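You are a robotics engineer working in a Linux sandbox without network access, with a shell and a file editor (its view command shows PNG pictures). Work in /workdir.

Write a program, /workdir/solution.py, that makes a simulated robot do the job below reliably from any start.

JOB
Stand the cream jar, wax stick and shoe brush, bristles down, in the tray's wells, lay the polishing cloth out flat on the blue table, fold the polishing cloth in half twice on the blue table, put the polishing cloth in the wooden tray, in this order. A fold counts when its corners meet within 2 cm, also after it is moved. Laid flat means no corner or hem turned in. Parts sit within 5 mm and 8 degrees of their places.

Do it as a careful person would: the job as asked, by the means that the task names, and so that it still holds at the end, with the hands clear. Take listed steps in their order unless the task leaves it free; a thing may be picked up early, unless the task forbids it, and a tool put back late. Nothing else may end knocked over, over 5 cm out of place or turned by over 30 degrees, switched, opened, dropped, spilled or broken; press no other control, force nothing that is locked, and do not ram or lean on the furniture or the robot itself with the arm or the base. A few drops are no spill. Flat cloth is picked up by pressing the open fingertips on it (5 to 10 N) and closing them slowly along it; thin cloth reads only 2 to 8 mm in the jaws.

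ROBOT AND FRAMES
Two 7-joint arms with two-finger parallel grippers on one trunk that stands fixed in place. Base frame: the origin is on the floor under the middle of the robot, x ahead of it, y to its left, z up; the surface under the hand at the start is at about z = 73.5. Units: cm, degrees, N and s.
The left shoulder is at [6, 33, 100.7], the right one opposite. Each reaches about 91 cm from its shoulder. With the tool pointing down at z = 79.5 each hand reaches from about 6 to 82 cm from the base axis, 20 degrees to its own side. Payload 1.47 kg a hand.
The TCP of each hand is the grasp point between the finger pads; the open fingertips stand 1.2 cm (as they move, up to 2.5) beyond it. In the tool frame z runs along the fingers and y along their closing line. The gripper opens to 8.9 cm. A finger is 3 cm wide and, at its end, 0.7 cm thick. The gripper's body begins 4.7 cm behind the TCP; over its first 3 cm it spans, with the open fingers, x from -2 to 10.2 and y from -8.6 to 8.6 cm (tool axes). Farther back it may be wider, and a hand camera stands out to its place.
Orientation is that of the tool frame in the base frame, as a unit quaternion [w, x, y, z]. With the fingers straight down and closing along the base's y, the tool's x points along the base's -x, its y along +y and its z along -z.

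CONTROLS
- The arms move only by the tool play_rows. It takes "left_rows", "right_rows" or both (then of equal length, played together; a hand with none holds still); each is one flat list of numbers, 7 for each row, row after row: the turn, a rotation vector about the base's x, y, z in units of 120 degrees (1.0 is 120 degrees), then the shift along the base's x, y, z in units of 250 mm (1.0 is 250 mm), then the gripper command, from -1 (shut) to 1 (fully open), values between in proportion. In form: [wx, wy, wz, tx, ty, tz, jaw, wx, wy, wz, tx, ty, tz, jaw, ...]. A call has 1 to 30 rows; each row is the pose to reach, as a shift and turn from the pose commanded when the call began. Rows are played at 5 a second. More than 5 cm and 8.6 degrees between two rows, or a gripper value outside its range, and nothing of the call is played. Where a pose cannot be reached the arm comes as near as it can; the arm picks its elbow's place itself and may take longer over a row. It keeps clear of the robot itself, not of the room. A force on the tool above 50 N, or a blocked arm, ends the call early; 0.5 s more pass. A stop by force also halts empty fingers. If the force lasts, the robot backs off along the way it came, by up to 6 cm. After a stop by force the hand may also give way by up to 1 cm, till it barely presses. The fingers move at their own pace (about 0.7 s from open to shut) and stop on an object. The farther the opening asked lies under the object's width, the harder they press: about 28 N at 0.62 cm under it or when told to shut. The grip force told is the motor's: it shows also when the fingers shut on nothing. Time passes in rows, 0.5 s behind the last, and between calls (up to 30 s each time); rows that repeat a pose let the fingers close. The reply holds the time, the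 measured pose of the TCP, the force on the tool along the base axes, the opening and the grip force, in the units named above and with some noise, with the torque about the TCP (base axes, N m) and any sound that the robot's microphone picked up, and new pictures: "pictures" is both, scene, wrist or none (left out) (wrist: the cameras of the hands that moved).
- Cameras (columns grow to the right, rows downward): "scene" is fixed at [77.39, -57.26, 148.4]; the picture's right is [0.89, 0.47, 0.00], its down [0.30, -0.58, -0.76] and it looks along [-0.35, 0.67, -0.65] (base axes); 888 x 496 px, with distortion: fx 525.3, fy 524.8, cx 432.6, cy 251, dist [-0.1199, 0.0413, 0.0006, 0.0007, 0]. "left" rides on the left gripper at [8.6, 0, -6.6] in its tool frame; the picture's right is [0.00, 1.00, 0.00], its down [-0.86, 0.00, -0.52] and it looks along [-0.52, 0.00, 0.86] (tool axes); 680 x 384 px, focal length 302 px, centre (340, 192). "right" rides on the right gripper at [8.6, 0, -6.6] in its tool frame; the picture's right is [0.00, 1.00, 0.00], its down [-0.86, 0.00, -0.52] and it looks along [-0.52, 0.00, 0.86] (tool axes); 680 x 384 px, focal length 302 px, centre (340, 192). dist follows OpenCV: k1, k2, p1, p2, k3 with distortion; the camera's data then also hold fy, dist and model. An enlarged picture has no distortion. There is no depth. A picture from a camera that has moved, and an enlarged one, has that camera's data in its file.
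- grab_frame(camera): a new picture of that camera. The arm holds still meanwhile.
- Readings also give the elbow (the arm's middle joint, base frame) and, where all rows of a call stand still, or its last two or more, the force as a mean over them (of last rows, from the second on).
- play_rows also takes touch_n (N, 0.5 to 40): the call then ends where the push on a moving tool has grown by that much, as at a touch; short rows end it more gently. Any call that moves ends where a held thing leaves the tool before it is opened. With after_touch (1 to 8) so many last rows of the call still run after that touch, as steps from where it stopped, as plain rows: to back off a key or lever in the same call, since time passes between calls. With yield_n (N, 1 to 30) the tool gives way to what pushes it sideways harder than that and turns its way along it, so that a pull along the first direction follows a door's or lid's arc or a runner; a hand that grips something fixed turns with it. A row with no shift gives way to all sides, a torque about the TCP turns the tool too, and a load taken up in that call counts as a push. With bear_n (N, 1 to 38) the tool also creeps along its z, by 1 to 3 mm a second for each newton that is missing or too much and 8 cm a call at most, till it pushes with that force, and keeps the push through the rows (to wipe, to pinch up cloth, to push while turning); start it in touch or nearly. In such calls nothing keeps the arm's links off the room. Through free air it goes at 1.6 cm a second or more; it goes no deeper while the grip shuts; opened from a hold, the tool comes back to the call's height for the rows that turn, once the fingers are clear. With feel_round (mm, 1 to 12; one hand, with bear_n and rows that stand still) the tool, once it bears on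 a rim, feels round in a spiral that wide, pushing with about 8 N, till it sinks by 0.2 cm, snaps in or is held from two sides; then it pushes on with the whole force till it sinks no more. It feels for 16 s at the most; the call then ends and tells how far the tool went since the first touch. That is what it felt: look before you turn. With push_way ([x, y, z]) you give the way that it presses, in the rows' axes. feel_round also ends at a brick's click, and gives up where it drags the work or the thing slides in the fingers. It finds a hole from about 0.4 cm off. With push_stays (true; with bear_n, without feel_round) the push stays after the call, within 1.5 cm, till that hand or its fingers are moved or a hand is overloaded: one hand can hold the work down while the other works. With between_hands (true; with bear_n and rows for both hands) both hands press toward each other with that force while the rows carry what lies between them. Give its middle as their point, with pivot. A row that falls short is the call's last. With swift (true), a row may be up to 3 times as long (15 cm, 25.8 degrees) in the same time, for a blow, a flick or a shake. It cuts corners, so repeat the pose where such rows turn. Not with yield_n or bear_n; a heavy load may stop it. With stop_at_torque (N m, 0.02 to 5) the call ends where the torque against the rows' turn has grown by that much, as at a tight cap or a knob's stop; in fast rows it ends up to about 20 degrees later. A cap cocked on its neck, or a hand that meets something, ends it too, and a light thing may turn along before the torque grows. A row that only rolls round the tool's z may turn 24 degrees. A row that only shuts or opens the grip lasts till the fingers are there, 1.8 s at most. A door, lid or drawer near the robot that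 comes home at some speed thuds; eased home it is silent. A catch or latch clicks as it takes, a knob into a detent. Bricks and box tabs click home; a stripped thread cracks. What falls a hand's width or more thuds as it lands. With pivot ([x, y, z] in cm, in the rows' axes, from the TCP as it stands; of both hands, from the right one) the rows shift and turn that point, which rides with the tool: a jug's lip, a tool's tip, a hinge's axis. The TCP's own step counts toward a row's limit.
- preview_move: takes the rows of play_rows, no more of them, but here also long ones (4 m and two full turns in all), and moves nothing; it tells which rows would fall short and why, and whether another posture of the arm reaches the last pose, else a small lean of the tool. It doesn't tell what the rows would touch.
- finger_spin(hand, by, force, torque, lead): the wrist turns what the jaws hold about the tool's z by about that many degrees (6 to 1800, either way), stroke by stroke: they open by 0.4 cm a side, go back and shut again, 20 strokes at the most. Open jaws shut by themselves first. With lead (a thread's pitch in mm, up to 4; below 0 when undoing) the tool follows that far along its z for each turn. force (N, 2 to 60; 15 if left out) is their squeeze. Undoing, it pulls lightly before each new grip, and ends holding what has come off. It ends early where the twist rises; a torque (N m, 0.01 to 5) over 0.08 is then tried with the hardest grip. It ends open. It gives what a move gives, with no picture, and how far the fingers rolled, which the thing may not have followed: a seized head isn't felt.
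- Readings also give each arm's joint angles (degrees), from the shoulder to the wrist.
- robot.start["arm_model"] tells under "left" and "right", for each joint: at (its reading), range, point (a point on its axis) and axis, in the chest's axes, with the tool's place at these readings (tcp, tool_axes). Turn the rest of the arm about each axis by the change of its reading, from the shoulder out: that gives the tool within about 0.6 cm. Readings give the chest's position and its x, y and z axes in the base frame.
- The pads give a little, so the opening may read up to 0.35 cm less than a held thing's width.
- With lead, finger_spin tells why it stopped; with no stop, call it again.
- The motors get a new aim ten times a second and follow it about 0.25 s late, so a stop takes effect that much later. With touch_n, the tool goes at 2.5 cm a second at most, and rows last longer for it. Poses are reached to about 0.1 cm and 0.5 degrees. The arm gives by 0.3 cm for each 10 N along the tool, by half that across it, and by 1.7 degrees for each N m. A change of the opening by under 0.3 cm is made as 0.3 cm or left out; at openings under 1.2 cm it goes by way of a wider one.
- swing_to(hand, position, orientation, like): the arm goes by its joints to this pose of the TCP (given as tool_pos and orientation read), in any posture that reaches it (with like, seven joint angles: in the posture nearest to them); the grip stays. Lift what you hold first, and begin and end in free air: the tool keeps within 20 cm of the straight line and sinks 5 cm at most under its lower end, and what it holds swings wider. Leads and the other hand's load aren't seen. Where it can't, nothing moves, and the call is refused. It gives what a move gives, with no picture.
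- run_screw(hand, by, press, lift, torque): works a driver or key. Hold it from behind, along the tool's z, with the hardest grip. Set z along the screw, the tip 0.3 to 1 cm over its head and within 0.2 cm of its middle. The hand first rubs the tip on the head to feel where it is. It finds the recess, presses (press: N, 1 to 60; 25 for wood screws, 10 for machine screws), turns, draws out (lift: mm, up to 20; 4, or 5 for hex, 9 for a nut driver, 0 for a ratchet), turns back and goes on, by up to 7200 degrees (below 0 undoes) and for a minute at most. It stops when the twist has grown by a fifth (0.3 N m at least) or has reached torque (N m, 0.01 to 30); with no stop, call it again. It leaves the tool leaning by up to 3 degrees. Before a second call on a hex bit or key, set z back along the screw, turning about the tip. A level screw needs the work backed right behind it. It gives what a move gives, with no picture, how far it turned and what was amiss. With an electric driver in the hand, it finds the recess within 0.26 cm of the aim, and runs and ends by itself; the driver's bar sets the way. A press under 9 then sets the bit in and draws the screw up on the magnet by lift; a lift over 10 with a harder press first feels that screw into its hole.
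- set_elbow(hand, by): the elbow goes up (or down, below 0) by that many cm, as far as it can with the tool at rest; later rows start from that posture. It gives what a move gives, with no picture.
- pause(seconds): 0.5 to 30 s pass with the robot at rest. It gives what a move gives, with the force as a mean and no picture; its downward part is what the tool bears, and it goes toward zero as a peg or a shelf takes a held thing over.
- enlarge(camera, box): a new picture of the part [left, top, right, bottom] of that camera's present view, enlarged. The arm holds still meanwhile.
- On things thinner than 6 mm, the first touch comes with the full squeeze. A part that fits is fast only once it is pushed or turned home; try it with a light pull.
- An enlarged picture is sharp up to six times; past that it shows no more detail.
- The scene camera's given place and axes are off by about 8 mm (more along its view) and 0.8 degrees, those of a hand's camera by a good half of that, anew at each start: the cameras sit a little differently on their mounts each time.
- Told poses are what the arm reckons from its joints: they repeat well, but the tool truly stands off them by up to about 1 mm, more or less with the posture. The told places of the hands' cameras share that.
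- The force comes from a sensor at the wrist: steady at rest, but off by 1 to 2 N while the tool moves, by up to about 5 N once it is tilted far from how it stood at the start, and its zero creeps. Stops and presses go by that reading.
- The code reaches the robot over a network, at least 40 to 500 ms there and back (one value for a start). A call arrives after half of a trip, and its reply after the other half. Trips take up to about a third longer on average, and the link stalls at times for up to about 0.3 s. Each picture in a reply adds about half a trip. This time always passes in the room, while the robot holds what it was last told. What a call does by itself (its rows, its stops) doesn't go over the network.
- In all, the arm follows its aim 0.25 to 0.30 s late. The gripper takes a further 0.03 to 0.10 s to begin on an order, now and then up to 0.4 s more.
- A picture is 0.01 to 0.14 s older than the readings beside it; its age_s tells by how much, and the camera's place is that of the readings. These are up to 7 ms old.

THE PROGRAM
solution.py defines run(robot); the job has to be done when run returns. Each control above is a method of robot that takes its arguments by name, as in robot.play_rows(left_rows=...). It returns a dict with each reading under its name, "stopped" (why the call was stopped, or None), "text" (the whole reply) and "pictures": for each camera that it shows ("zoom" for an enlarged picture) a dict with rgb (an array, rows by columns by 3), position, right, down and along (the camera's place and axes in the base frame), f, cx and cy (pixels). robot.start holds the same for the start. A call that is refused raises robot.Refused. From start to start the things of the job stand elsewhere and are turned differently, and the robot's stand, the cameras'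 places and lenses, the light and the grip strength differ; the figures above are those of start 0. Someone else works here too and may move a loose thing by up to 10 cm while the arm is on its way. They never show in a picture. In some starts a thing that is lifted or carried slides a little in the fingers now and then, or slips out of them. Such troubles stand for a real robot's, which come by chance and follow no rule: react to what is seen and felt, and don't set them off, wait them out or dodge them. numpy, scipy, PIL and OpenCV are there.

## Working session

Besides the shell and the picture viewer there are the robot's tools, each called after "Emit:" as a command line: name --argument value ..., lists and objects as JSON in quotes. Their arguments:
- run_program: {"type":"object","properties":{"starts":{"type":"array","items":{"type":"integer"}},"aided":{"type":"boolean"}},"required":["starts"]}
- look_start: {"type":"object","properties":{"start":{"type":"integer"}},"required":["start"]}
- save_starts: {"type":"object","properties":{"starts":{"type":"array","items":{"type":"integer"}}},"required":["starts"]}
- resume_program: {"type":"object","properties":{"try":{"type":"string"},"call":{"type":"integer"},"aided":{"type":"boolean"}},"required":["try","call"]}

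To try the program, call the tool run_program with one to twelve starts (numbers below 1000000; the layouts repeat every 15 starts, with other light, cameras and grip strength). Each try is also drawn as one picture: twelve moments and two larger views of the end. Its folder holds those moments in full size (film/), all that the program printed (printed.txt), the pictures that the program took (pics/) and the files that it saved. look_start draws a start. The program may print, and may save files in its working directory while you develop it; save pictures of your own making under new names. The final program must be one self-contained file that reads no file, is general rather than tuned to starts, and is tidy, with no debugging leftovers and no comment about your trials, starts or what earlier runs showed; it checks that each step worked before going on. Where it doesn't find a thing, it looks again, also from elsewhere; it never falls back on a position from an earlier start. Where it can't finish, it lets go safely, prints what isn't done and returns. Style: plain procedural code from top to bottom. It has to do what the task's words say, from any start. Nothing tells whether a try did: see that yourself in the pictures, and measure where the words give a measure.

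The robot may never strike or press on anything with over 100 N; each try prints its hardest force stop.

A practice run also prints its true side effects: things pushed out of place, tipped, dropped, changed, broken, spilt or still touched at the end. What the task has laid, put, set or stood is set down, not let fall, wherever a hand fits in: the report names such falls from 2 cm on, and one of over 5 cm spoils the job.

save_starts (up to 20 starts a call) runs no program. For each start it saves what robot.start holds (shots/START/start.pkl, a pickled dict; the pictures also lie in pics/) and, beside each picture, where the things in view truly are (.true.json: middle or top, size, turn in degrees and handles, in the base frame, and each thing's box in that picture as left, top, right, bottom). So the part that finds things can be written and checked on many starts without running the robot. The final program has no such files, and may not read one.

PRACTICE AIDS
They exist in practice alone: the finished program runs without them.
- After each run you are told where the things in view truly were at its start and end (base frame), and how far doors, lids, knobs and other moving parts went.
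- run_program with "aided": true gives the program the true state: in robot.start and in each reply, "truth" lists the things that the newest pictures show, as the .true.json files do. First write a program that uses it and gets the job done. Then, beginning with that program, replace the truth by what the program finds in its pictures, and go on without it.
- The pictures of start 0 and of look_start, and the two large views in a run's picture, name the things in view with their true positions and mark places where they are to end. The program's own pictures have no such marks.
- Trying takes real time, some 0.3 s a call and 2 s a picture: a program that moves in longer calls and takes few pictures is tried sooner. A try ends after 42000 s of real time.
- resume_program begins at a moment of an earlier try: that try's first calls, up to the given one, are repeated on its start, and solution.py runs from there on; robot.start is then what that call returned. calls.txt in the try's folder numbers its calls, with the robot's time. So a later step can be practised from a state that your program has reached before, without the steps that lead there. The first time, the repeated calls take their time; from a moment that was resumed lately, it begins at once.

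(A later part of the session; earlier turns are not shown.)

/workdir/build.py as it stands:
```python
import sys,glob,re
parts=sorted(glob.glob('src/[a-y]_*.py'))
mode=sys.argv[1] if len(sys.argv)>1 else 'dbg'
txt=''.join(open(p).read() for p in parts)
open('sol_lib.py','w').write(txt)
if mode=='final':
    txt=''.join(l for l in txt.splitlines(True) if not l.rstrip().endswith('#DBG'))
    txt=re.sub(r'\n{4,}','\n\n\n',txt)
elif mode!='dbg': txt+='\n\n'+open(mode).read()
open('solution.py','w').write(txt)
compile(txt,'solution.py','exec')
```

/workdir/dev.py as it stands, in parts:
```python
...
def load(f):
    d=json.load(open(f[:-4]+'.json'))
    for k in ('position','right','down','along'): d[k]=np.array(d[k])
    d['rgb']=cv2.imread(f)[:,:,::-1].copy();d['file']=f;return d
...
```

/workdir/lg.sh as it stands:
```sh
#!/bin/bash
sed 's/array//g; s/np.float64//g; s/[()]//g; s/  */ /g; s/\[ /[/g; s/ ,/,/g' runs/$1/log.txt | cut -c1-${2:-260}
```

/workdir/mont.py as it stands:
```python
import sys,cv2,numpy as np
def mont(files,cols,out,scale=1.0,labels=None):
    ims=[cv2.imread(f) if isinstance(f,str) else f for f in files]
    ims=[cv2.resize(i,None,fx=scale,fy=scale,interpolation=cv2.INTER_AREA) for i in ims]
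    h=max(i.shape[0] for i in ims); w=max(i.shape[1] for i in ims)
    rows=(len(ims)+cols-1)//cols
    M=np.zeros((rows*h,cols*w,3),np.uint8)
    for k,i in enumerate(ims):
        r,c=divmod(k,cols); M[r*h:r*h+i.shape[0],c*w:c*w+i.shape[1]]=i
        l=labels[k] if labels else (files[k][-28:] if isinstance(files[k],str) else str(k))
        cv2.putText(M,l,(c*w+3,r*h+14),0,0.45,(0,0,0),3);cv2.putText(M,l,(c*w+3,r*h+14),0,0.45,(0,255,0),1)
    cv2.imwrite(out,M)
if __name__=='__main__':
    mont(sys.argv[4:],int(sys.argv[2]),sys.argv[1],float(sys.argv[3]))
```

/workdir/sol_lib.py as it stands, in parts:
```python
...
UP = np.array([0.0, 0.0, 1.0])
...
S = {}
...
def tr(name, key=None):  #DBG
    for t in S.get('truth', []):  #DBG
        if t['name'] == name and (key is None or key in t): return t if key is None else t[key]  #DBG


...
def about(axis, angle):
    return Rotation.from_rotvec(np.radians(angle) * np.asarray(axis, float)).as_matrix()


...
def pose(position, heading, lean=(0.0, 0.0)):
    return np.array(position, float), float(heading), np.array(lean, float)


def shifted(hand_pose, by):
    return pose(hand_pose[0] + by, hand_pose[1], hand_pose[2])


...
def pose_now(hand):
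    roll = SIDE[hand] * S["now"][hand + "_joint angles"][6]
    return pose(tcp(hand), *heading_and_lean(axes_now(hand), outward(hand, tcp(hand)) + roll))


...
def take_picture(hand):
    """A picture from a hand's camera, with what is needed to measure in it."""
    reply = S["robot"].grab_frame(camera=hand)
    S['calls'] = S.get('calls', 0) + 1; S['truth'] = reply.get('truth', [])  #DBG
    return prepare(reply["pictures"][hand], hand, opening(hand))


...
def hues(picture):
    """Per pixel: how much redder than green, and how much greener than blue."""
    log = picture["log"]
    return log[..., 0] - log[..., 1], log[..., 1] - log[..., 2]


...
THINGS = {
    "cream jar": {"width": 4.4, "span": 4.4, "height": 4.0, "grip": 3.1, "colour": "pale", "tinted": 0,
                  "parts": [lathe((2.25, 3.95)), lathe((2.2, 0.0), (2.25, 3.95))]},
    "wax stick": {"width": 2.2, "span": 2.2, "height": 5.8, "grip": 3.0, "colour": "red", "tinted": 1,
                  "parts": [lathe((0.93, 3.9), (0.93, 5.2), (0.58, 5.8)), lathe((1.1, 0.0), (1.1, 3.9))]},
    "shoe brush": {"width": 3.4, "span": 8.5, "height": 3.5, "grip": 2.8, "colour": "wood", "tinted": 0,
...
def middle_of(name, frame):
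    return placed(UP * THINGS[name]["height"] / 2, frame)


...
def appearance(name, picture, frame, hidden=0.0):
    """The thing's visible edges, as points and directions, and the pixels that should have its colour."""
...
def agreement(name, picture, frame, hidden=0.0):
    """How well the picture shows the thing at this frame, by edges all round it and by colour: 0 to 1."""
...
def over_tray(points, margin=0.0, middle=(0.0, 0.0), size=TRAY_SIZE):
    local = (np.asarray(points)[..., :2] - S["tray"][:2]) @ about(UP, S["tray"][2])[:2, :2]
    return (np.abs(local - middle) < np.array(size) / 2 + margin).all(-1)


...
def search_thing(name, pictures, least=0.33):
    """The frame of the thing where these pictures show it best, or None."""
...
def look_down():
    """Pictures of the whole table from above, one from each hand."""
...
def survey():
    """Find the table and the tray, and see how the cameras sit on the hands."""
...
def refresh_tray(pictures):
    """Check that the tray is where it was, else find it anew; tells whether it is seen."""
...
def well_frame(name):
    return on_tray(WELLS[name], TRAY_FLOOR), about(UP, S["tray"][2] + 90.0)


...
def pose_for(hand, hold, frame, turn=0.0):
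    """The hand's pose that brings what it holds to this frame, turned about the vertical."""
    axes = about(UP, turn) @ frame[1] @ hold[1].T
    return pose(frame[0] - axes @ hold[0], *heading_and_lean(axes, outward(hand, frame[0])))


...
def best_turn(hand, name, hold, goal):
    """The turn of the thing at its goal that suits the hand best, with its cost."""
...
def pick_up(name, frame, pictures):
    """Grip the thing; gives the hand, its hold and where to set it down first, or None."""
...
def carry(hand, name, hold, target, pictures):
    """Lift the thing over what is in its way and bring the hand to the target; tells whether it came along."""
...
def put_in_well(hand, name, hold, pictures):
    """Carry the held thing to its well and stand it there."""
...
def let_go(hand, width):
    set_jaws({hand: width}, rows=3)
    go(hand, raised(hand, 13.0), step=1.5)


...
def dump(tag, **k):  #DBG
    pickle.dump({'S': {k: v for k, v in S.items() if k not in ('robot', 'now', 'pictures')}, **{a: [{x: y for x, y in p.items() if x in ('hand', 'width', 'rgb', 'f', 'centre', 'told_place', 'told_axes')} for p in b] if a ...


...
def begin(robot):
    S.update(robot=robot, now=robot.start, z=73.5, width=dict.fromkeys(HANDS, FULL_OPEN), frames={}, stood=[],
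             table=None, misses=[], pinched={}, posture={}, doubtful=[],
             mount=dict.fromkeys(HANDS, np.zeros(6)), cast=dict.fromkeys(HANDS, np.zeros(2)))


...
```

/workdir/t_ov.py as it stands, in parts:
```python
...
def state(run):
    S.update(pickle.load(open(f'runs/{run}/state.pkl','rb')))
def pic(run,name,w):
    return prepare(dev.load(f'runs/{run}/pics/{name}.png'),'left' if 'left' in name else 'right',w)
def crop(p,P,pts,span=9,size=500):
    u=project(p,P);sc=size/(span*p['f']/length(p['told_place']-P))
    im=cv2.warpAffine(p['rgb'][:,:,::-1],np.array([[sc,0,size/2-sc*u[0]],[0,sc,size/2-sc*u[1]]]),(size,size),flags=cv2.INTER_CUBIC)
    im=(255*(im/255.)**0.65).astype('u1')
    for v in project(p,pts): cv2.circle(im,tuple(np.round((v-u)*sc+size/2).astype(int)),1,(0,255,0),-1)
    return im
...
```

View /workdir/tmp/a.png

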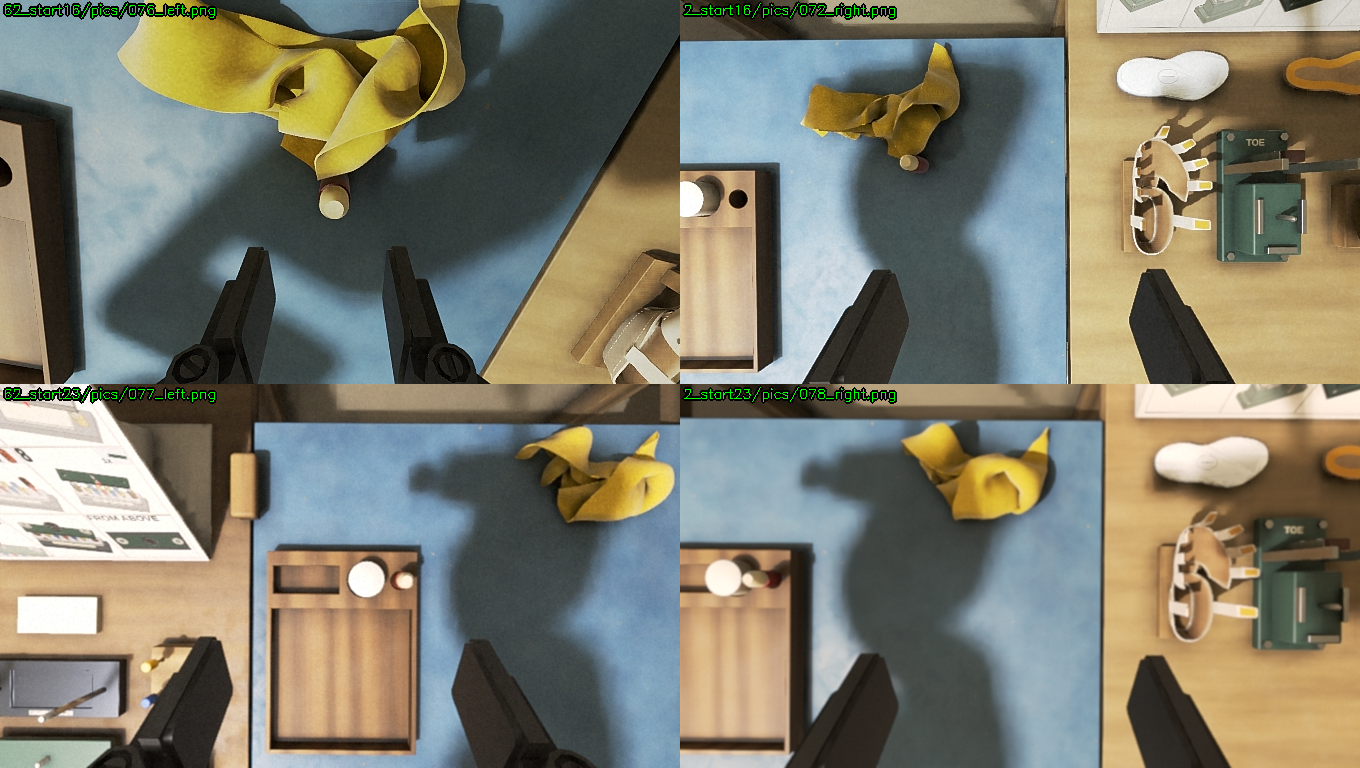

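```bash
cd /workdir && grep -l "gripped" runs/*/log.txt | wc -l; grep -h "gripped" runs/*/log.txt | wc -l; grep "left the tool" runs/*/log.txt | cut -c1-120; echo; grep -h "see_hold" runs/*/log.txt | sed 's/.*TRUE//' | tr -d '[]' | awk '{d=sqrt($1*$1+$2*$2+$3*$3); if (d>0.3 || $4>1) print}' ; grep -h " close " runs/0[2-6]*/log.txt | sed 's/.*close //; s/\[[^]]*\]//g' | awk '{print $1,$4}' | sort -k1,1 -k2,2n | awk '{a[$1]=a[$1]" "$2; n[$1]++} END{for(k in a) print k, n[k], substr(a[k],1,150)}'
```

```text
49
151
runs/008_start12/log.txt:[70/45 #34]    !! stopped in row 14 (left hand): the held thing left the tool; the commanded po
runs/008_start18/log.txt:[144/114 #67]    !! stopped in row 5 (left hand): the held thing left the tool; the commanded p
runs/009_start12/log.txt:[62/36 #30]    !! stopped in row 1 (left hand): the held thing left the tool; the commanded pos
runs/009_start14/log.txt:[114/78 #48]    !! stopped in row 12 (left hand): the held thing left the tool; the commanded p
runs/016_start0/log.txt:[325/658 #151]    !! stopped in row 15 (left hand): the held thing left the tool; the commanded 
runs/016_start8/log.txt:[439/912 #196]    !! stopped in row 6 (left hand): the held thing left the tool; the commanded p
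runs/018_start13/log.txt:[286/428 #116]    !! stopped in row 3 (right hand): the held thing left the tool; the commanded
runs/018_start4/log.txt:[97/68 #48]    !! stopped in row 4 (left hand): the held thing left the tool; the commanded pose
runs/018_start4/log.txt:[425/968 #204]    !! stopped in row 3 (left hand): the held thing left the tool; the commanded p
runs/028_start5/log.txt:[455/130 #9]    !! stopped in row 3 (right hand): the held thing left the tool; the commanded po
runs/028_start5/log.txt:[498/250 #25]    !! stopped in row 4 (right hand): the held thing left the tool; the commanded p
runs/028_start5/log.txt:[540/356 #41]    !! stopped in row 3 (right hand): the held thing left the tool; the commanded p
runs/040_start5/log.txt:[439/67 #9]    !! stopped in row 4 (left hand): the held thing left the tool; the commanded pose
runs/040_start5/log.txt:[458/124 #15]    !! stopped in row 4 (left hand): the held thing left the tool; the commanded po
runs/040_start5/log.txt:[482/199 #21]    !! stopped in row 4 (left hand): the held thing left the tool; the commanded po
runs/040_start5/log.txt:[555/451 #33]    !! stopped in row 4 (left hand): the held thing left the tool; the commanded po
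runs/040_start5/log.txt:[579/542 #39]    !! stopped in row 4 (left hand): the held thing left the tool; the commanded po
runs/042_start5/log.txt:[445/122 #9]    !! stopped in row 4 (left hand): the held thing left the tool; the commanded pos
runs/042_start5/log.txt:[472/228 #15]    !! stopped in row 4 (right hand): the held thing left the tool; the commanded p
runs/042_start5/log.txt:[514/392 #21]    !! stopped in row 4 (left hand): the held thing left the tool; the commanded po
runs/055_start0/log.txt:[512/104 #14]    !! stopped in row 3 (right hand): the held thing left the tool; the commanded p
runs/056_start0/log.txt:[518/144 #16]    !! stopped in row 3 (right hand): the held thing left the tool; the commanded p
runs/057_start0/log.txt:[516/131 #14]    !! stopped in row 3 (right hand): the held thing left the tool; the commanded p
runs/058_start0/log.txt:[517/122 #14]    !! stopped in row 3 (right hand): the held thing left the tool; the commanded p
runs/062_start16/log.txt:[64/40 #29]    !! stopped in row 5 (left hand): the held thing left the tool; the commanded pos
runs/062_start18/log.txt:[594/1960 #248]    !! stopped in row 4 (left hand): the held thing left the tool; the commanded
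runs/062_start21/log.txt:[263/760 #140]    !! stopped in row 4 (right hand): the held thing left the tool; the commanded
runs/062_start21/log.txt:[496/1845 #235]    !! stopped in row 4 (right hand): the held thing left the tool; the commande

 -0.09  0.31 -0.06 1
 -0.06  0.26  0.17 3
  0.26 -0.03 -0.   16
 -0.08 -0.14  0.06 4
 -0.08 -0.1  -0.15 2
  0.05  0.01 -0.12 2
 -0.05 -0.27  0.17 1
 -0.05  0.31  0.04 0
  0.04  0.09 -0.31 2
 -0.06  0.43  0.13 8
 -0.1  -0.07  0.19 4
cream 42  0.79 0.81 0.81 0.9 0.91 0.91 0.91 0.92 0.93 0.93 0.93 0.93 0.93 0.93 0.95 0.95 0.95 0.95 0.95 0.95 0.95 0.95 0.95 0.96 0.96 0.96 0.96 0.97 0.98 0.98 
wax 46  0.18 0.2 0.2 0.2 0.22 0.27 0.29 0.3 0.43 0.44 0.51 0.52 0.65 0.66 0.72 0.75 0.75 0.75 0.76 0.79 0.79 0.79 0.83 0.84 0.84 0.85 0.88 0.88 0.89 0.91 0.9
shoe 44  0.01 0.19 0.19 0.68 0.76 0.86 0.88 0.89 0.89 0.9 0.91 0.92 0.92 0.93 0.94 0.94 0.96 0.97 0.98 0.98 0.98 0.98 0.98 0.98 1.0 1.0 1.0 1.0 1.0 1.0 1.0 1.
```

```bash
cd /workdir && cat dev.py; python3 - <<'E'
import json,glob
for s in range(35):
    fs=glob.glob(f'shots/{s}/**/*scene*.true.json',recursive=True)
    t=json.load(open(fs[0]))
    t=t if isinstance(t,list) else t.get('things',t)
    print(s,s%15,[(x['name'].split()[-1],x['centre'][:2],x.get('yaw')) for x in t if x['name'] in('cream jar','wax stick','shoe brush','polishing cloth') and 'centre' in x])
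E
```

```text
import json,cv2,numpy as np,glob,pickle
np.set_printoptions(precision=2,suppress=True,linewidth=200)
def load(f):
    d=json.load(open(f[:-4]+'.json'))
    for k in ('position','right','down','along'): d[k]=np.array(d[k])
    d['rgb']=cv2.imread(f)[:,:,::-1].copy();d['file']=f;return d
def truth(layout):
    T={}
    for c in ['scene','right','left']:
        for t in json.load(open(f'shots/{layout%15}/pics/000_{c}.true.json'))['things']:
            T.setdefault(t['name'],t)
    return T
def ray(p,u):
    u=np.array([[u]],float)
    if 'dist' in p: x,y=cv2.undistortPoints(u,np.array([[p['f'],0,p['cx']],[0,p['fy'],p['cy']],[0,0,1]]),np.array(p['dist'],float))[0,0]
    else: x,y=(u[0,0]-[p['cx'],p['cy']])/p['f']
    d=p['right']*x+p['down']*y+p['along'];return d/np.linalg.norm(d)
def tri(obs):
    A=0;b=0
    for p,u in obs:
        d=ray(p,u);M=np.eye(3)-np.outer(d,d);A=A+M;b=b+M@p['position']
    return np.linalg.solve(A,b)
def onz(p,u,z):
    d=ray(p,u);return p['position']+d*(z-p['position'][2])/d[2]
0 0 [('brush', [71.0, 24.0], -90.0), ('jar', [75.2, 15.1], -47.0), ('stick', [76.1, 22.1], -179.0), ('cloth', [77.2, -7.7], None)]
1 1 [('brush', [75.9, 37.6], 32.0), ('jar', [76.0, 16.3], 49.0), ('stick', [66.1, -6.2], -87.0), ('cloth', [73.0, -2.6], None)]
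2 2 [('brush', [65.9, 1.7], 147.0), ('jar', [70.6, 29.3], 35.0), ('stick', [69.6, 22.3], -26.0), ('cloth', [81.1, -12.8], None)]
3 3 [('brush', [75.7, -3.3], -40.0), ('jar', [71.9, -20.2], 167.0), ('stick', [52.4, -11.0], 103.0), ('cloth', [67.2, -18.1], None)]
4 4 [('brush', [74.9, 19.0], 50.0), ('jar', [66.7, 6.1], 164.0), ('stick', [69.4, 30.2], -64.0), ('cloth', [76.6, -6.1], None)]
5 5 [('brush', [73.2, 22.4], 158.0), ('jar', [67.4, 2.7], -8.0), ('stick', [73.4, 12.5], -149.0), ('cloth', [78.1, -8.3], None)]
6 6 [('brush', [70.6, 18.2], 96.0), ('jar', [77.8, 26.6], 10.0), ('stick', [66.6, -8.1], -152.0), ('cloth', [70.0, -10.6], None)]
7 7 [('brush', [73.6, 15.7], 111.0), ('jar', [70.8, 6.2], 71.0), ('stick', [68.9, 25.0], 7.0), ('cloth', [68.4, -8.8], None)]
8 8 [('brush', [74.1, 33.0], 0.0), ('jar', [76.7, 25.4], 70.0), ('stick', [67.9, -3.2], -76.0), ('cloth', [75.5, -14.8], None)]
9 9 [('brush', [78.4, 19.6], 92.0), ('jar', [70.7, 5.9], 95.0), ('stick', [68.9, -0.1], 51.0), ('cloth', [68.3, -14.4], None)]
10 10 [('brush', [73.2, 26.9], -159.0), ('jar', [64.9, 3.6], -62.0), ('stick', [73.0, 14.8], 79.0), ('cloth', [80.4, -8.2], None)]
11 11 [('brush', [69.7, 4.5], 22.0), ('jar', [57.3, 3.3], -127.0), ('stick', [68.9, 26.7], -94.0), ('cloth', [71.6, -14.1], None)]
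12 12 [('brush', [76.9, -9.8], -32.0), ('jar', [72.2, 18.8], -43.0), ('stick', [74.6, 28.5], -138.0), ('cloth', [67.2, -11.2], None)]
13 13 [('brush', [72.0, 30.5], 135.0), ('jar', [77.2, 21.7], 130.0), ('stick', [68.0, 3.1], -13.0), ('cloth', [71.0, -16.1], None)]
14 14 [('brush', [73.4, 25.8], -177.0), ('jar', [74.3, 32.4], 174.0), ('stick', [66.2, -4.9], 50.0), ('cloth', [75.0, 0.0], None)]
15 0 [('brush', [71.0, 24.0], -90.0), ('jar', [75.2, 15.1], -47.0), ('stick', [76.1, 22.1], -179.0), ('cloth', [77.2, -7.7], None)]
16 1 [('brush', [75.9, 37.6], 32.0), ('jar', [76.0, 16.3], 49.0), ('stick', [66.1, -6.2], -87.0), ('cloth', [73.0, -2.6], None)]
17 2 [('brush', [65.9, 1.7], 147.0), ('jar', [70.6, 29.3], 35.0), ('stick', [69.6, 22.3], -26.0), ('cloth', [81.1, -12.8], None)]
18 3 [('brush', [75.7, -3.3], -40.0), ('jar', [71.9, -20.2], 167.0), ('stick', [52.4, -11.0], 103.0), ('cloth', [67.2, -18.1], None)]
19 4 [('brush', [74.9, 19.0], 50.0), ('jar', [66.7, 6.1], 164.0), ('stick', [69.4, 30.2], -64.0), ('cloth', [76.6, -6.1], None)]
20 5 [('brush', [73.2, 22.4], 158.0), ('jar', [67.4, 2.7], -8.0), ('stick', [73.4, 12.5], -149.0), ('cloth', [78.1, -8.3], None)]
21 6 [('brush', [70.6, 18.2], 96.0), ('jar', [77.8, 26.6], 10.0), ('stick', [66.6, -8.1], -152.0), ('cloth', [70.0, -10.6], None)]
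22 7 [('brush', [73.6, 15.7], 111.0), ('jar', [70.8, 6.2], 71.0), ('stick', [68.9, 25.0], 7.0), ('cloth', [68.4, -8.8], None)]
23 8 [('brush', [74.1, 33.0], 0.0), ('jar', [76.7, 25.4], 70.0), ('stick', [67.9, -3.2], -76.0), ('cloth', [75.5, -14.8], None)]
24 9 [('brush', [78.4, 19.6], 92.0), ('jar', [70.7, 5.9], 95.0), ('stick', [68.9, -0.1], 51.0), ('cloth', [68.3, -14.4], None)]
25 10 [('brush', [73.2, 26.9], -159.0), ('jar', [64.9, 3.6], -62.0), ('stick', [73.0, 14.8], 79.0), ('cloth', [80.4, -8.2], None)]
26 11 [('brush', [69.7, 4.5], 22.0), ('jar', [57.3, 3.3], -127.0), ('stick', [68.9, 26.7], -94.0), ('cloth', [71.6, -14.1], None)]
27 12 [('brush', [76.9, -9.8], -32.0), ('jar', [72.2, 18.8], -43.0), ('stick', [74.6, 28.5], -138.0), ('cloth', [67.2, -11.2], None)]
28 13 [('brush', [72.0, 30.5], 135.0), ('jar', [77.2, 21.7], 130.0), ('stick', [68.0, 3.1], -13.0), ('cloth', [71.0, -16.1], None)]
29 14 [('brush', [73.4, 25.8], -177.0), ('jar', [74.3, 32.4], 174.0), ('stick', [66.2, -4.9], 50.0), ('cloth', [75.0, 0.0], None)]
30 0 [('brush', [71.0, 24.0], -90.0), ('jar', [75.2, 15.1], -47.0), ('stick', [76.1, 22.1], -179.0), ('cloth', [77.2, -7.7], None)]
31 1 [('brush', [75.9, 37.6], 32.0), ('jar', [76.0, 16.3], 49.0), ('stick', [66.1, -6.2], -87.0), ('cloth', [73.0, -2.6], None)]
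32 2 [('brush', [65.9, 1.7], 147.0), ('jar', [70.6, 29.3], 35.0), ('stick', [69.6, 22.3], -26.0), ('cloth', [81.1, -12.8], None)]
33 3 [('brush', [75.7, -3.3], -40.0), ('jar', [71.9, -20.2], 167.0), ('stick', [52.4, -11.0], 103.0), ('cloth', [67.2, -18.1], None)]
34 4 [('brush', [74.9, 19.0], 50.0), ('jar', [66.7, 6.1], 164.0), ('stick', [69.4, 30.2], -64.0), ('cloth', [76.6, -6.1], None)]
```

```bash
cd /workdir && for r in 008_start12 008_start18 009_start12 009_start14 018_start4; do echo == $r; ./lg.sh $r 170 | grep -m1 -B2 -A2 "left the tool"; done; grep -B1 -A6 -h "see_hold.*\] \(16\|8\)$" runs/*/log.txt | sed 's/array//g; s/[()]//g; s/  */ /g' | cut -c1-200
```

```text
== 008_start12
[64/40 #32] hold [-0.01 0. 0. ] 0.98 [78.3 26.71 75.49] [78.3, 26.7, 75.5] 0
[64/40 #32] carry at 7.8
[70/45 #34] !! stopped in row 14 left hand: the held thing left the tool; the commanded pose is now the measured one
[73/48 #37] in well cream jar [0.2 -0.01 0. ] 0.2 [61.6, 16.7, 76.9] 31
[78/51 #40] tray [51.91 20.06 0.17] 0.83
== 008_start18
[142/113 #66] hold [-0. 0. 0.] 0.62 [75.43 -3.52 75.27] [75.6, -3.5, 75.3] 0
[142/113 #66] carry at 7.8
[144/114 #67] !! stopped in row 5 left hand: the held thing left the tool; the commanded pose is now the measured one
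[148/117 #70] in well shoe brush [0. 0. 0.] 0.0 [75.4, -3.4, 75.2] 0
[151/120 #73] tray [51.82 9.88 0.37] 0.78
== 009_start12
[59/34 #28] hold [-0.03 0. 0. ] 0.97 [72.18 18.79 75.48] [72.2, 18.8, 75.5] 0
[59/34 #28] carry at 3.8
[62/36 #30] !! stopped in row 1 left hand: the held thing left the tool; the commanded pose is now the measured one
[65/39 #33] in well cream jar [0.18 0.02 0. ] 0.04 [72.4, 18.6, 75.5] 0
[68/42 #36] tray [51.94 20.06 0.1 ] 0.93
== 009_start14
[109/73 #46] hold [-0.03 0. 0. ] 1.0 [66.09 -4.92 76.36] [66.2, -4.9, 76.4] 0
[109/73 #46] carry at 5.8
[114/78 #48] !! stopped in row 12 left hand: the held thing left the tool; the commanded pose is now the measured one
[118/82 #51] in well wax stick [-0.04 -0.11 0. ] 0.05 [41.0, -26.9, 74.6] 90
[123/86 #54] tray [51.97 25.03 0.26] 0.9
== 018_start4
[95/66 #47] hold [-0. 0. 0.] 0.9 [69.33 30.18 76.4 ] [69.4, 30.1, 76.4] 0
[95/66 #47] carry at 5.8
[97/68 #48] !! stopped in row 4 left hand: the held thing left the tool; the commanded pose is now the measured one
[100/70 #51] in well wax stick [0.11 0.12 0. ] 0.04 [69.5, 30.5, 76.4] 0
[103/74 #54] tray [52. 24.98 0.33] 0.89
[216/170 #113] carry at 10.8
[223/176 #116] see_hold same [-0. -0.1 -0. ] 0.5 free [0. 0.07 0.42] -0.25 0.6 TRUE [ 0.26 -0.03 -0. ] 16
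[223/176 #116] tray [52.68 20.25 -1.75] 0.66
[226/179 #118] lower [0. 0.] 1.58 [ 0.1 -0.2 -0.2] [0.04, 0.05, 0.0] 3.68
[230/183 #121] lower [0.2 0. ] 1.66 [0.2 0.1 0.2] [0.03, 0.02, 0.01] 3.68
[234/186 #124] lower [0.1 0.17] 1.61 [ 0.3 0.1 -0.5] [-0.03, 0.07, 0.0] 3.68
[238/190 #127] lower [-0.1 0.17] 1.6 [-0.2 -0.4 0.3] [0.09, 0.04, 0.02] 3.68
[242/194 #130] lower [-0.2 0. ] 1.55 [-0.7 -0.1 0.2] [0.01, -0.05, -0.01] 3.68
--
[140/141 #64] carry at 9.8
[146/178 #67] see_hold same [ 0. -0.06 -0.01] 0.47 free [-0. 0.71 0.14] -8.77 1.0 TRUE [-0.06 0.43 0.13] 8
[146/178 #67] tray [52. 19.94 0.2 ] 0.76
[149/200 #69] lower [0. 0.] 1.75 [ 0.1 0.1 -0.3] [0.01, 0.01, 0.0] 2.11
[153/234 #72] lower [0.2 0. ] 1.74 [ 0.1 -0.1 0.1] [0.05, 0.02, 0.0] 2.11
[157/264 #75] lower [0.1 0.17] 1.77 [-0.1 -0.4 0. ] [0.03, 0.03, 0.02] 2.11
[160/293 #78] lower [-0.1 0.17] 1.73 [-0.1 0. -0.1] [0.01, -0.01, -0.02] 2.11
[164/327 #81] lower [-0.2 0. ] 1.72 [ 0.1 -0.2 -0.1] [0.02, -0.02, -0.01] 2.11
```

```bash
cd /workdir && cat > t_k.py <<'E'
from t_ov import *
ims=[]
for run,name,w,n,xy,yaw in [('062_start16','076_left',4.6,'wax stick',(66.11,-6.17),0),('062_start23','077_left',8.89,'shoe brush',(74.1,33.1),0),('062_start23','027_left',8.89,'shoe brush',(74.1,33.1),0),('062_start23','032_left',6.8,'shoe brush',(74.1,33.1),0),('062_start23','017_left',8.89,'shoe brush',(74.1,33.1),0),('062_start23','023_right',8.89,'shoe brush',(74.1,33.1),0),('062_start23','023_right',8.89,'cream jar',(76.7,25.4),0),('062_start23','021_right',8.89,'cream jar',(76.7,25.4),0)]:
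    state(run);p=pic(run,name,w);f=(np.array([*xy,73.5]),about(UP,yaw))
    pts,_,tinted=appearance(n,p,f)
    ims.append(crop(p,middle_of(n,f),pts[::4],span=14 if 'brush' in n else 8,size=300))
    w_,y_=hues(p)
    print(n,agreement(n,p,f),tinted.sum(),np.median(p['rgb'][tinted],0) if tinted.any() else 0,np.median(w_[tinted]),np.median(y_[tinted]))
mont(ims,4,'tmp/a.png',1)
E
python3 t_k.py 2>&1 | grep -v Warn;  grep -h "see_hold" runs/*/log.txt | tr -d '[]' | awk '{if ($15-$8>0.08 || sqrt($17*$17+$18*$18)>0.22 || $20>1) print "same",$8,"free",$10,$11,$12,$13,$14,"true",$16,$17,$18,$19}' | head -0; grep -h "see_hold" runs/*/log.txt | tr -d '[]' | awk '{if ($14-$8>0.1 || sqrt($16*$16+$17*$17)>0.22 || $19>1) print "same",$8,"free",$14,":",$10,$11,$12,$13,"true",$16,$17,$18,$19}'
```

```text
  return _methods._mean(a, axis=axis, dtype=dtype,
  ret = ret.dtype.type(ret / rcount)
wax stick 0.16395600958100956 518 [58. 42. 33.] 0.19288957 0.41095865
shoe brush 0.33898809523809526 1835 [212. 171. 112.] 0.19842052 0.38586235
shoe brush 0.31302083333333336 1837 [194. 156. 102.] 0.19891787 0.38657475
shoe brush 0.7931547619047619 5172 [222. 191. 138.] 0.14348125 0.29141867
shoe brush 0.0 0 0 nan nan
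shoe brush 0.0 0 0 nan nan
cream jar 0.0 0 0 nan nan
cream jar 0.49413404882154877 2157 [255. 253. 237.] 0.0023460388 0.058766842
same 0.69 free 0.86 : 0. 0.23 0.4 0.11 true 0.05 0.03 0.02 0
same 0.63 free 0.92 : 0. -0.08 -0.19 -0.42 true -0.09 0.31 -0.06 1
same 0.68 free 0.79 : -0. 0.03 -0.16 2.08 true 0.04 0.02 -0.12 0
same 0.48 free 0.97 : -0. 0.18 0.18 -3.24 true -0.06 0.26 0.17 3
same 0.5 free 0.6 : 0. 0.07 0.42 -0.25 true 0.26 -0.03 -0. 16
same 0.75 free 0.64 : 0. -0.02 -0.06 3.83 true -0.08 -0.14 0.06 4
same 0.28 free 0.83 : -0. -0.1 -0.21 -1.35 true -0.08 -0.1 -0.15 2
same 0.74 free 1.0 : 0. -0.12 -0.12 -0.18 true -0.1 -0.11 -0.09 0
same 0.45 free 0.6 : -0. 0.38 0.32 -2.43 true -0.02 0.09 0.09 1
same 0.67 free 0.92 : -0. 0.12 0.01 2.47 true 0.05 -0.03 -0.01 0
same 0.53 free 0.89 : 0. -0.2 0.25 -1.58 true 0.02 -0.1 -0.01 0
same 0.37 free 0.76 : 0. -0.06 -0.22 -1.78 true 0.05 0.01 -0.12 2
same 0.84 free 1.0 : 0. -0.05 0.07 0.17 true -0.04 -0.09 0.06 0
same 0.46 free 0.63 : 0. 0. -0.1 0.07 true -0.07 -0.09 0.06 0
same 0.46 free 0.56 : 0. 0.39 0.28 -2.23 true -0.07 0.19 0.06 0
same 0.52 free 0.97 : -0. -0.22 0.22 -1.48 true 0.01 -0.14 -0. 0
same 0.72 free 0.9 : -0. 0.14 0.21 -1.99 true 0.01 0.05 0.06 0
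same 0.49 free 0.64 : -0. 0.03 -0.04 0.86 true -0.08 -0.1 0.06 0
same 0.46 free 0.6 : -0. 0.49 0.47 -3.53 true -0.08 0.14 0.07 0
same 0.46 free 0.61 : 0. 0.23 0.27 -2.49 true -0.01 0.13 0.1 0
same 0.84 free 1.0 : 0. -0.3 0.41 1.91 true -0.03 -0.1 -0.05 1
same 0.86 free 1.0 : 0. -0.14 0.16 -1.55 true 0.04 -0.04 0.06 0
same 0.3 free 0.72 : -0. 0.2 -0.34 0.95 true 0.05 0.05 -0.27 0
same 0.89 free 1.0 : 0. -0.06 0.11 0.18 true -0.03 -0.09 0. 0
same 0.64 free 0.92 : -0. -0.05 -0.33 -0.82 true 0.08 0.01 -0.27 1
same 0.45 free 0.66 : 0. -0.43 0.25 -1.4 true -0.03 -0.21 0.1 0
same 1.0 free 0.94 : 0. -0.16 0.12 -0.19 true -0.05 -0.27 0.17 1
same 0.74 free 0.92 : 0. 0.16 0.14 -1.88 true 0.03 0.02 0.09 0
same 0.59 free 0.64 : 0. -0.09 -0.14 0.26 true -0.05 0.31 0.04 0
same 0.68 free 0.94 : 0. -0.26 0.3 1.22 true 0.02 0.02 -0. 0
same 0.18 free 0.76 : 0. 0.24 -0.47 5.13 true 0.04 0.09 -0.31 2
same 0.47 free 1.0 : -0. 0.71 0.14 -8.77 true -0.06 0.43 0.13 8
same 0.43 free 0.83 : -0. -0.22 0.25 -1.81 true 0.01 -0.16 0.11 0
same 0.54 free 0.5 : 0. -0.19 0.11 2.84 true -0.1 -0.07 0.19 4
same 0.55 free 0.71 : -0. 0.01 0.03 0.83 true 0.06 -0.16 0.04 0
same 0.44 free 0.73 : -0. 0.15 0.19 -1.66 true 0.11 0.13 -0.01 0
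```

View /workdir/tmp/a.png

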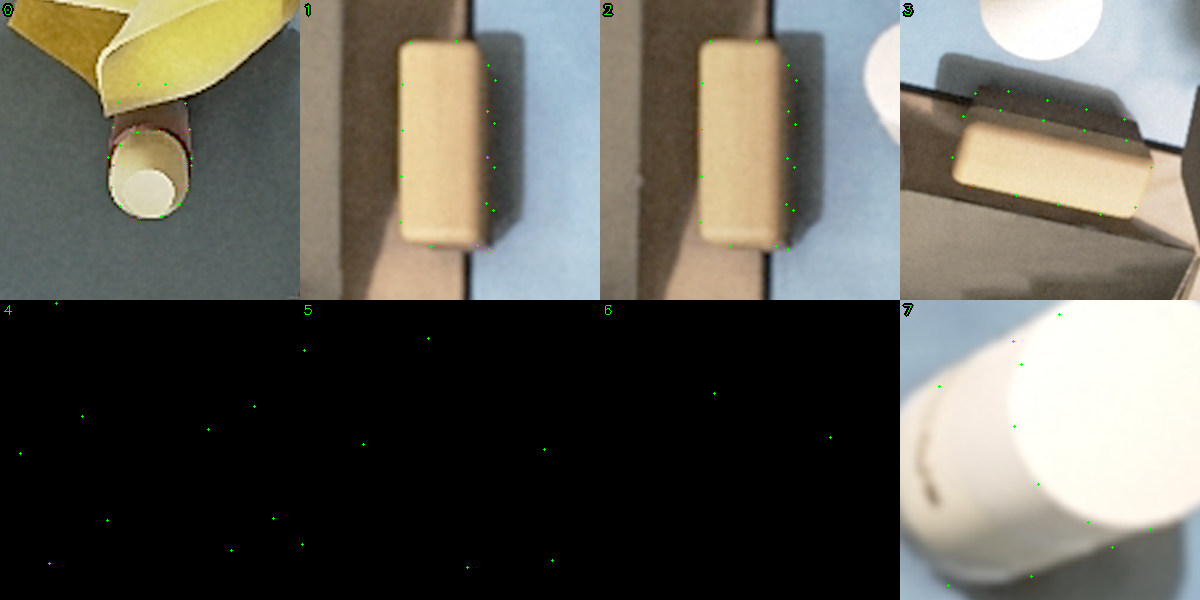

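```bash
cd /workdir && cp -r src old/src068 && cat ed.py && cat > x1.py <<'E'
def run(robot):
    begin(robot)
    survey()
    rng = np.random.default_rng(int(abs(S['mount']['left'][0]) * 1e6))
    for name in THINGS:
        for k in range(3):
            pictures = look_down()
            refresh_tray(pictures)
            for other in THINGS:
                frame = well_frame(other) if other in S["stood"] else search_thing(other, pictures)
                S["frames"].pop(other, None)
                S["frames"].update({} if frame is None else {other: frame})
            if name not in S["frames"]: break
            picked = pick_up(name, S["frames"][name], pictures)
            if picked is None: continue
            hand, hold, spot = picked
            if k == 2:
                put_in_well(hand, name, hold, pictures); let_go(hand, THINGS[name]["width"] + 1.4); S['stood'].append(name); break
            cost, turn = best_turn(hand, name, hold, well_frame(name))
            target = shifted(pose_for(hand, hold, well_frame(name), turn), 3.5 * UP)
            start = pose_now(hand)
            u = rng.uniform(0.45, 1.0)
            h = {'cream jar': 0.0, 'wax stick': 1.5, 'shoe brush': 2.0}[name]
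            mid = pose([*(start[0] * (1 - u) + target[0] * u)[:2], target[0][2] + h], start[1] * (1 - u) + target[1] * u, start[2] * (1 - u) + target[2] * u)
            carry(hand, name, hold, mid, pictures)
            let_go(hand, THINGS[name]["width"] + 1.4)
            near = take_picture(hand)
            pictures = look_down()
            S['truth'] = robot.grab_frame(camera='scene').get('truth', []) + S['truth']
            t = tr(name) or {}
            print(name[:4], round(u, 2), t.get('centre'), t.get('tilt'))
            dump('fall', pictures=pictures + [near], name=name, truth=t)
            if t.get('tilt', 99) > 3 or over_tray(t['centre']): break
E
python3 build.py x1.py
```

```text
def sub(path, old, new, count=1):
    path='src/'+path
    t=open(path).read(); assert t.count(old)>=1, (path, old); open(path,'w').write(t.replace(old,new,count))
```

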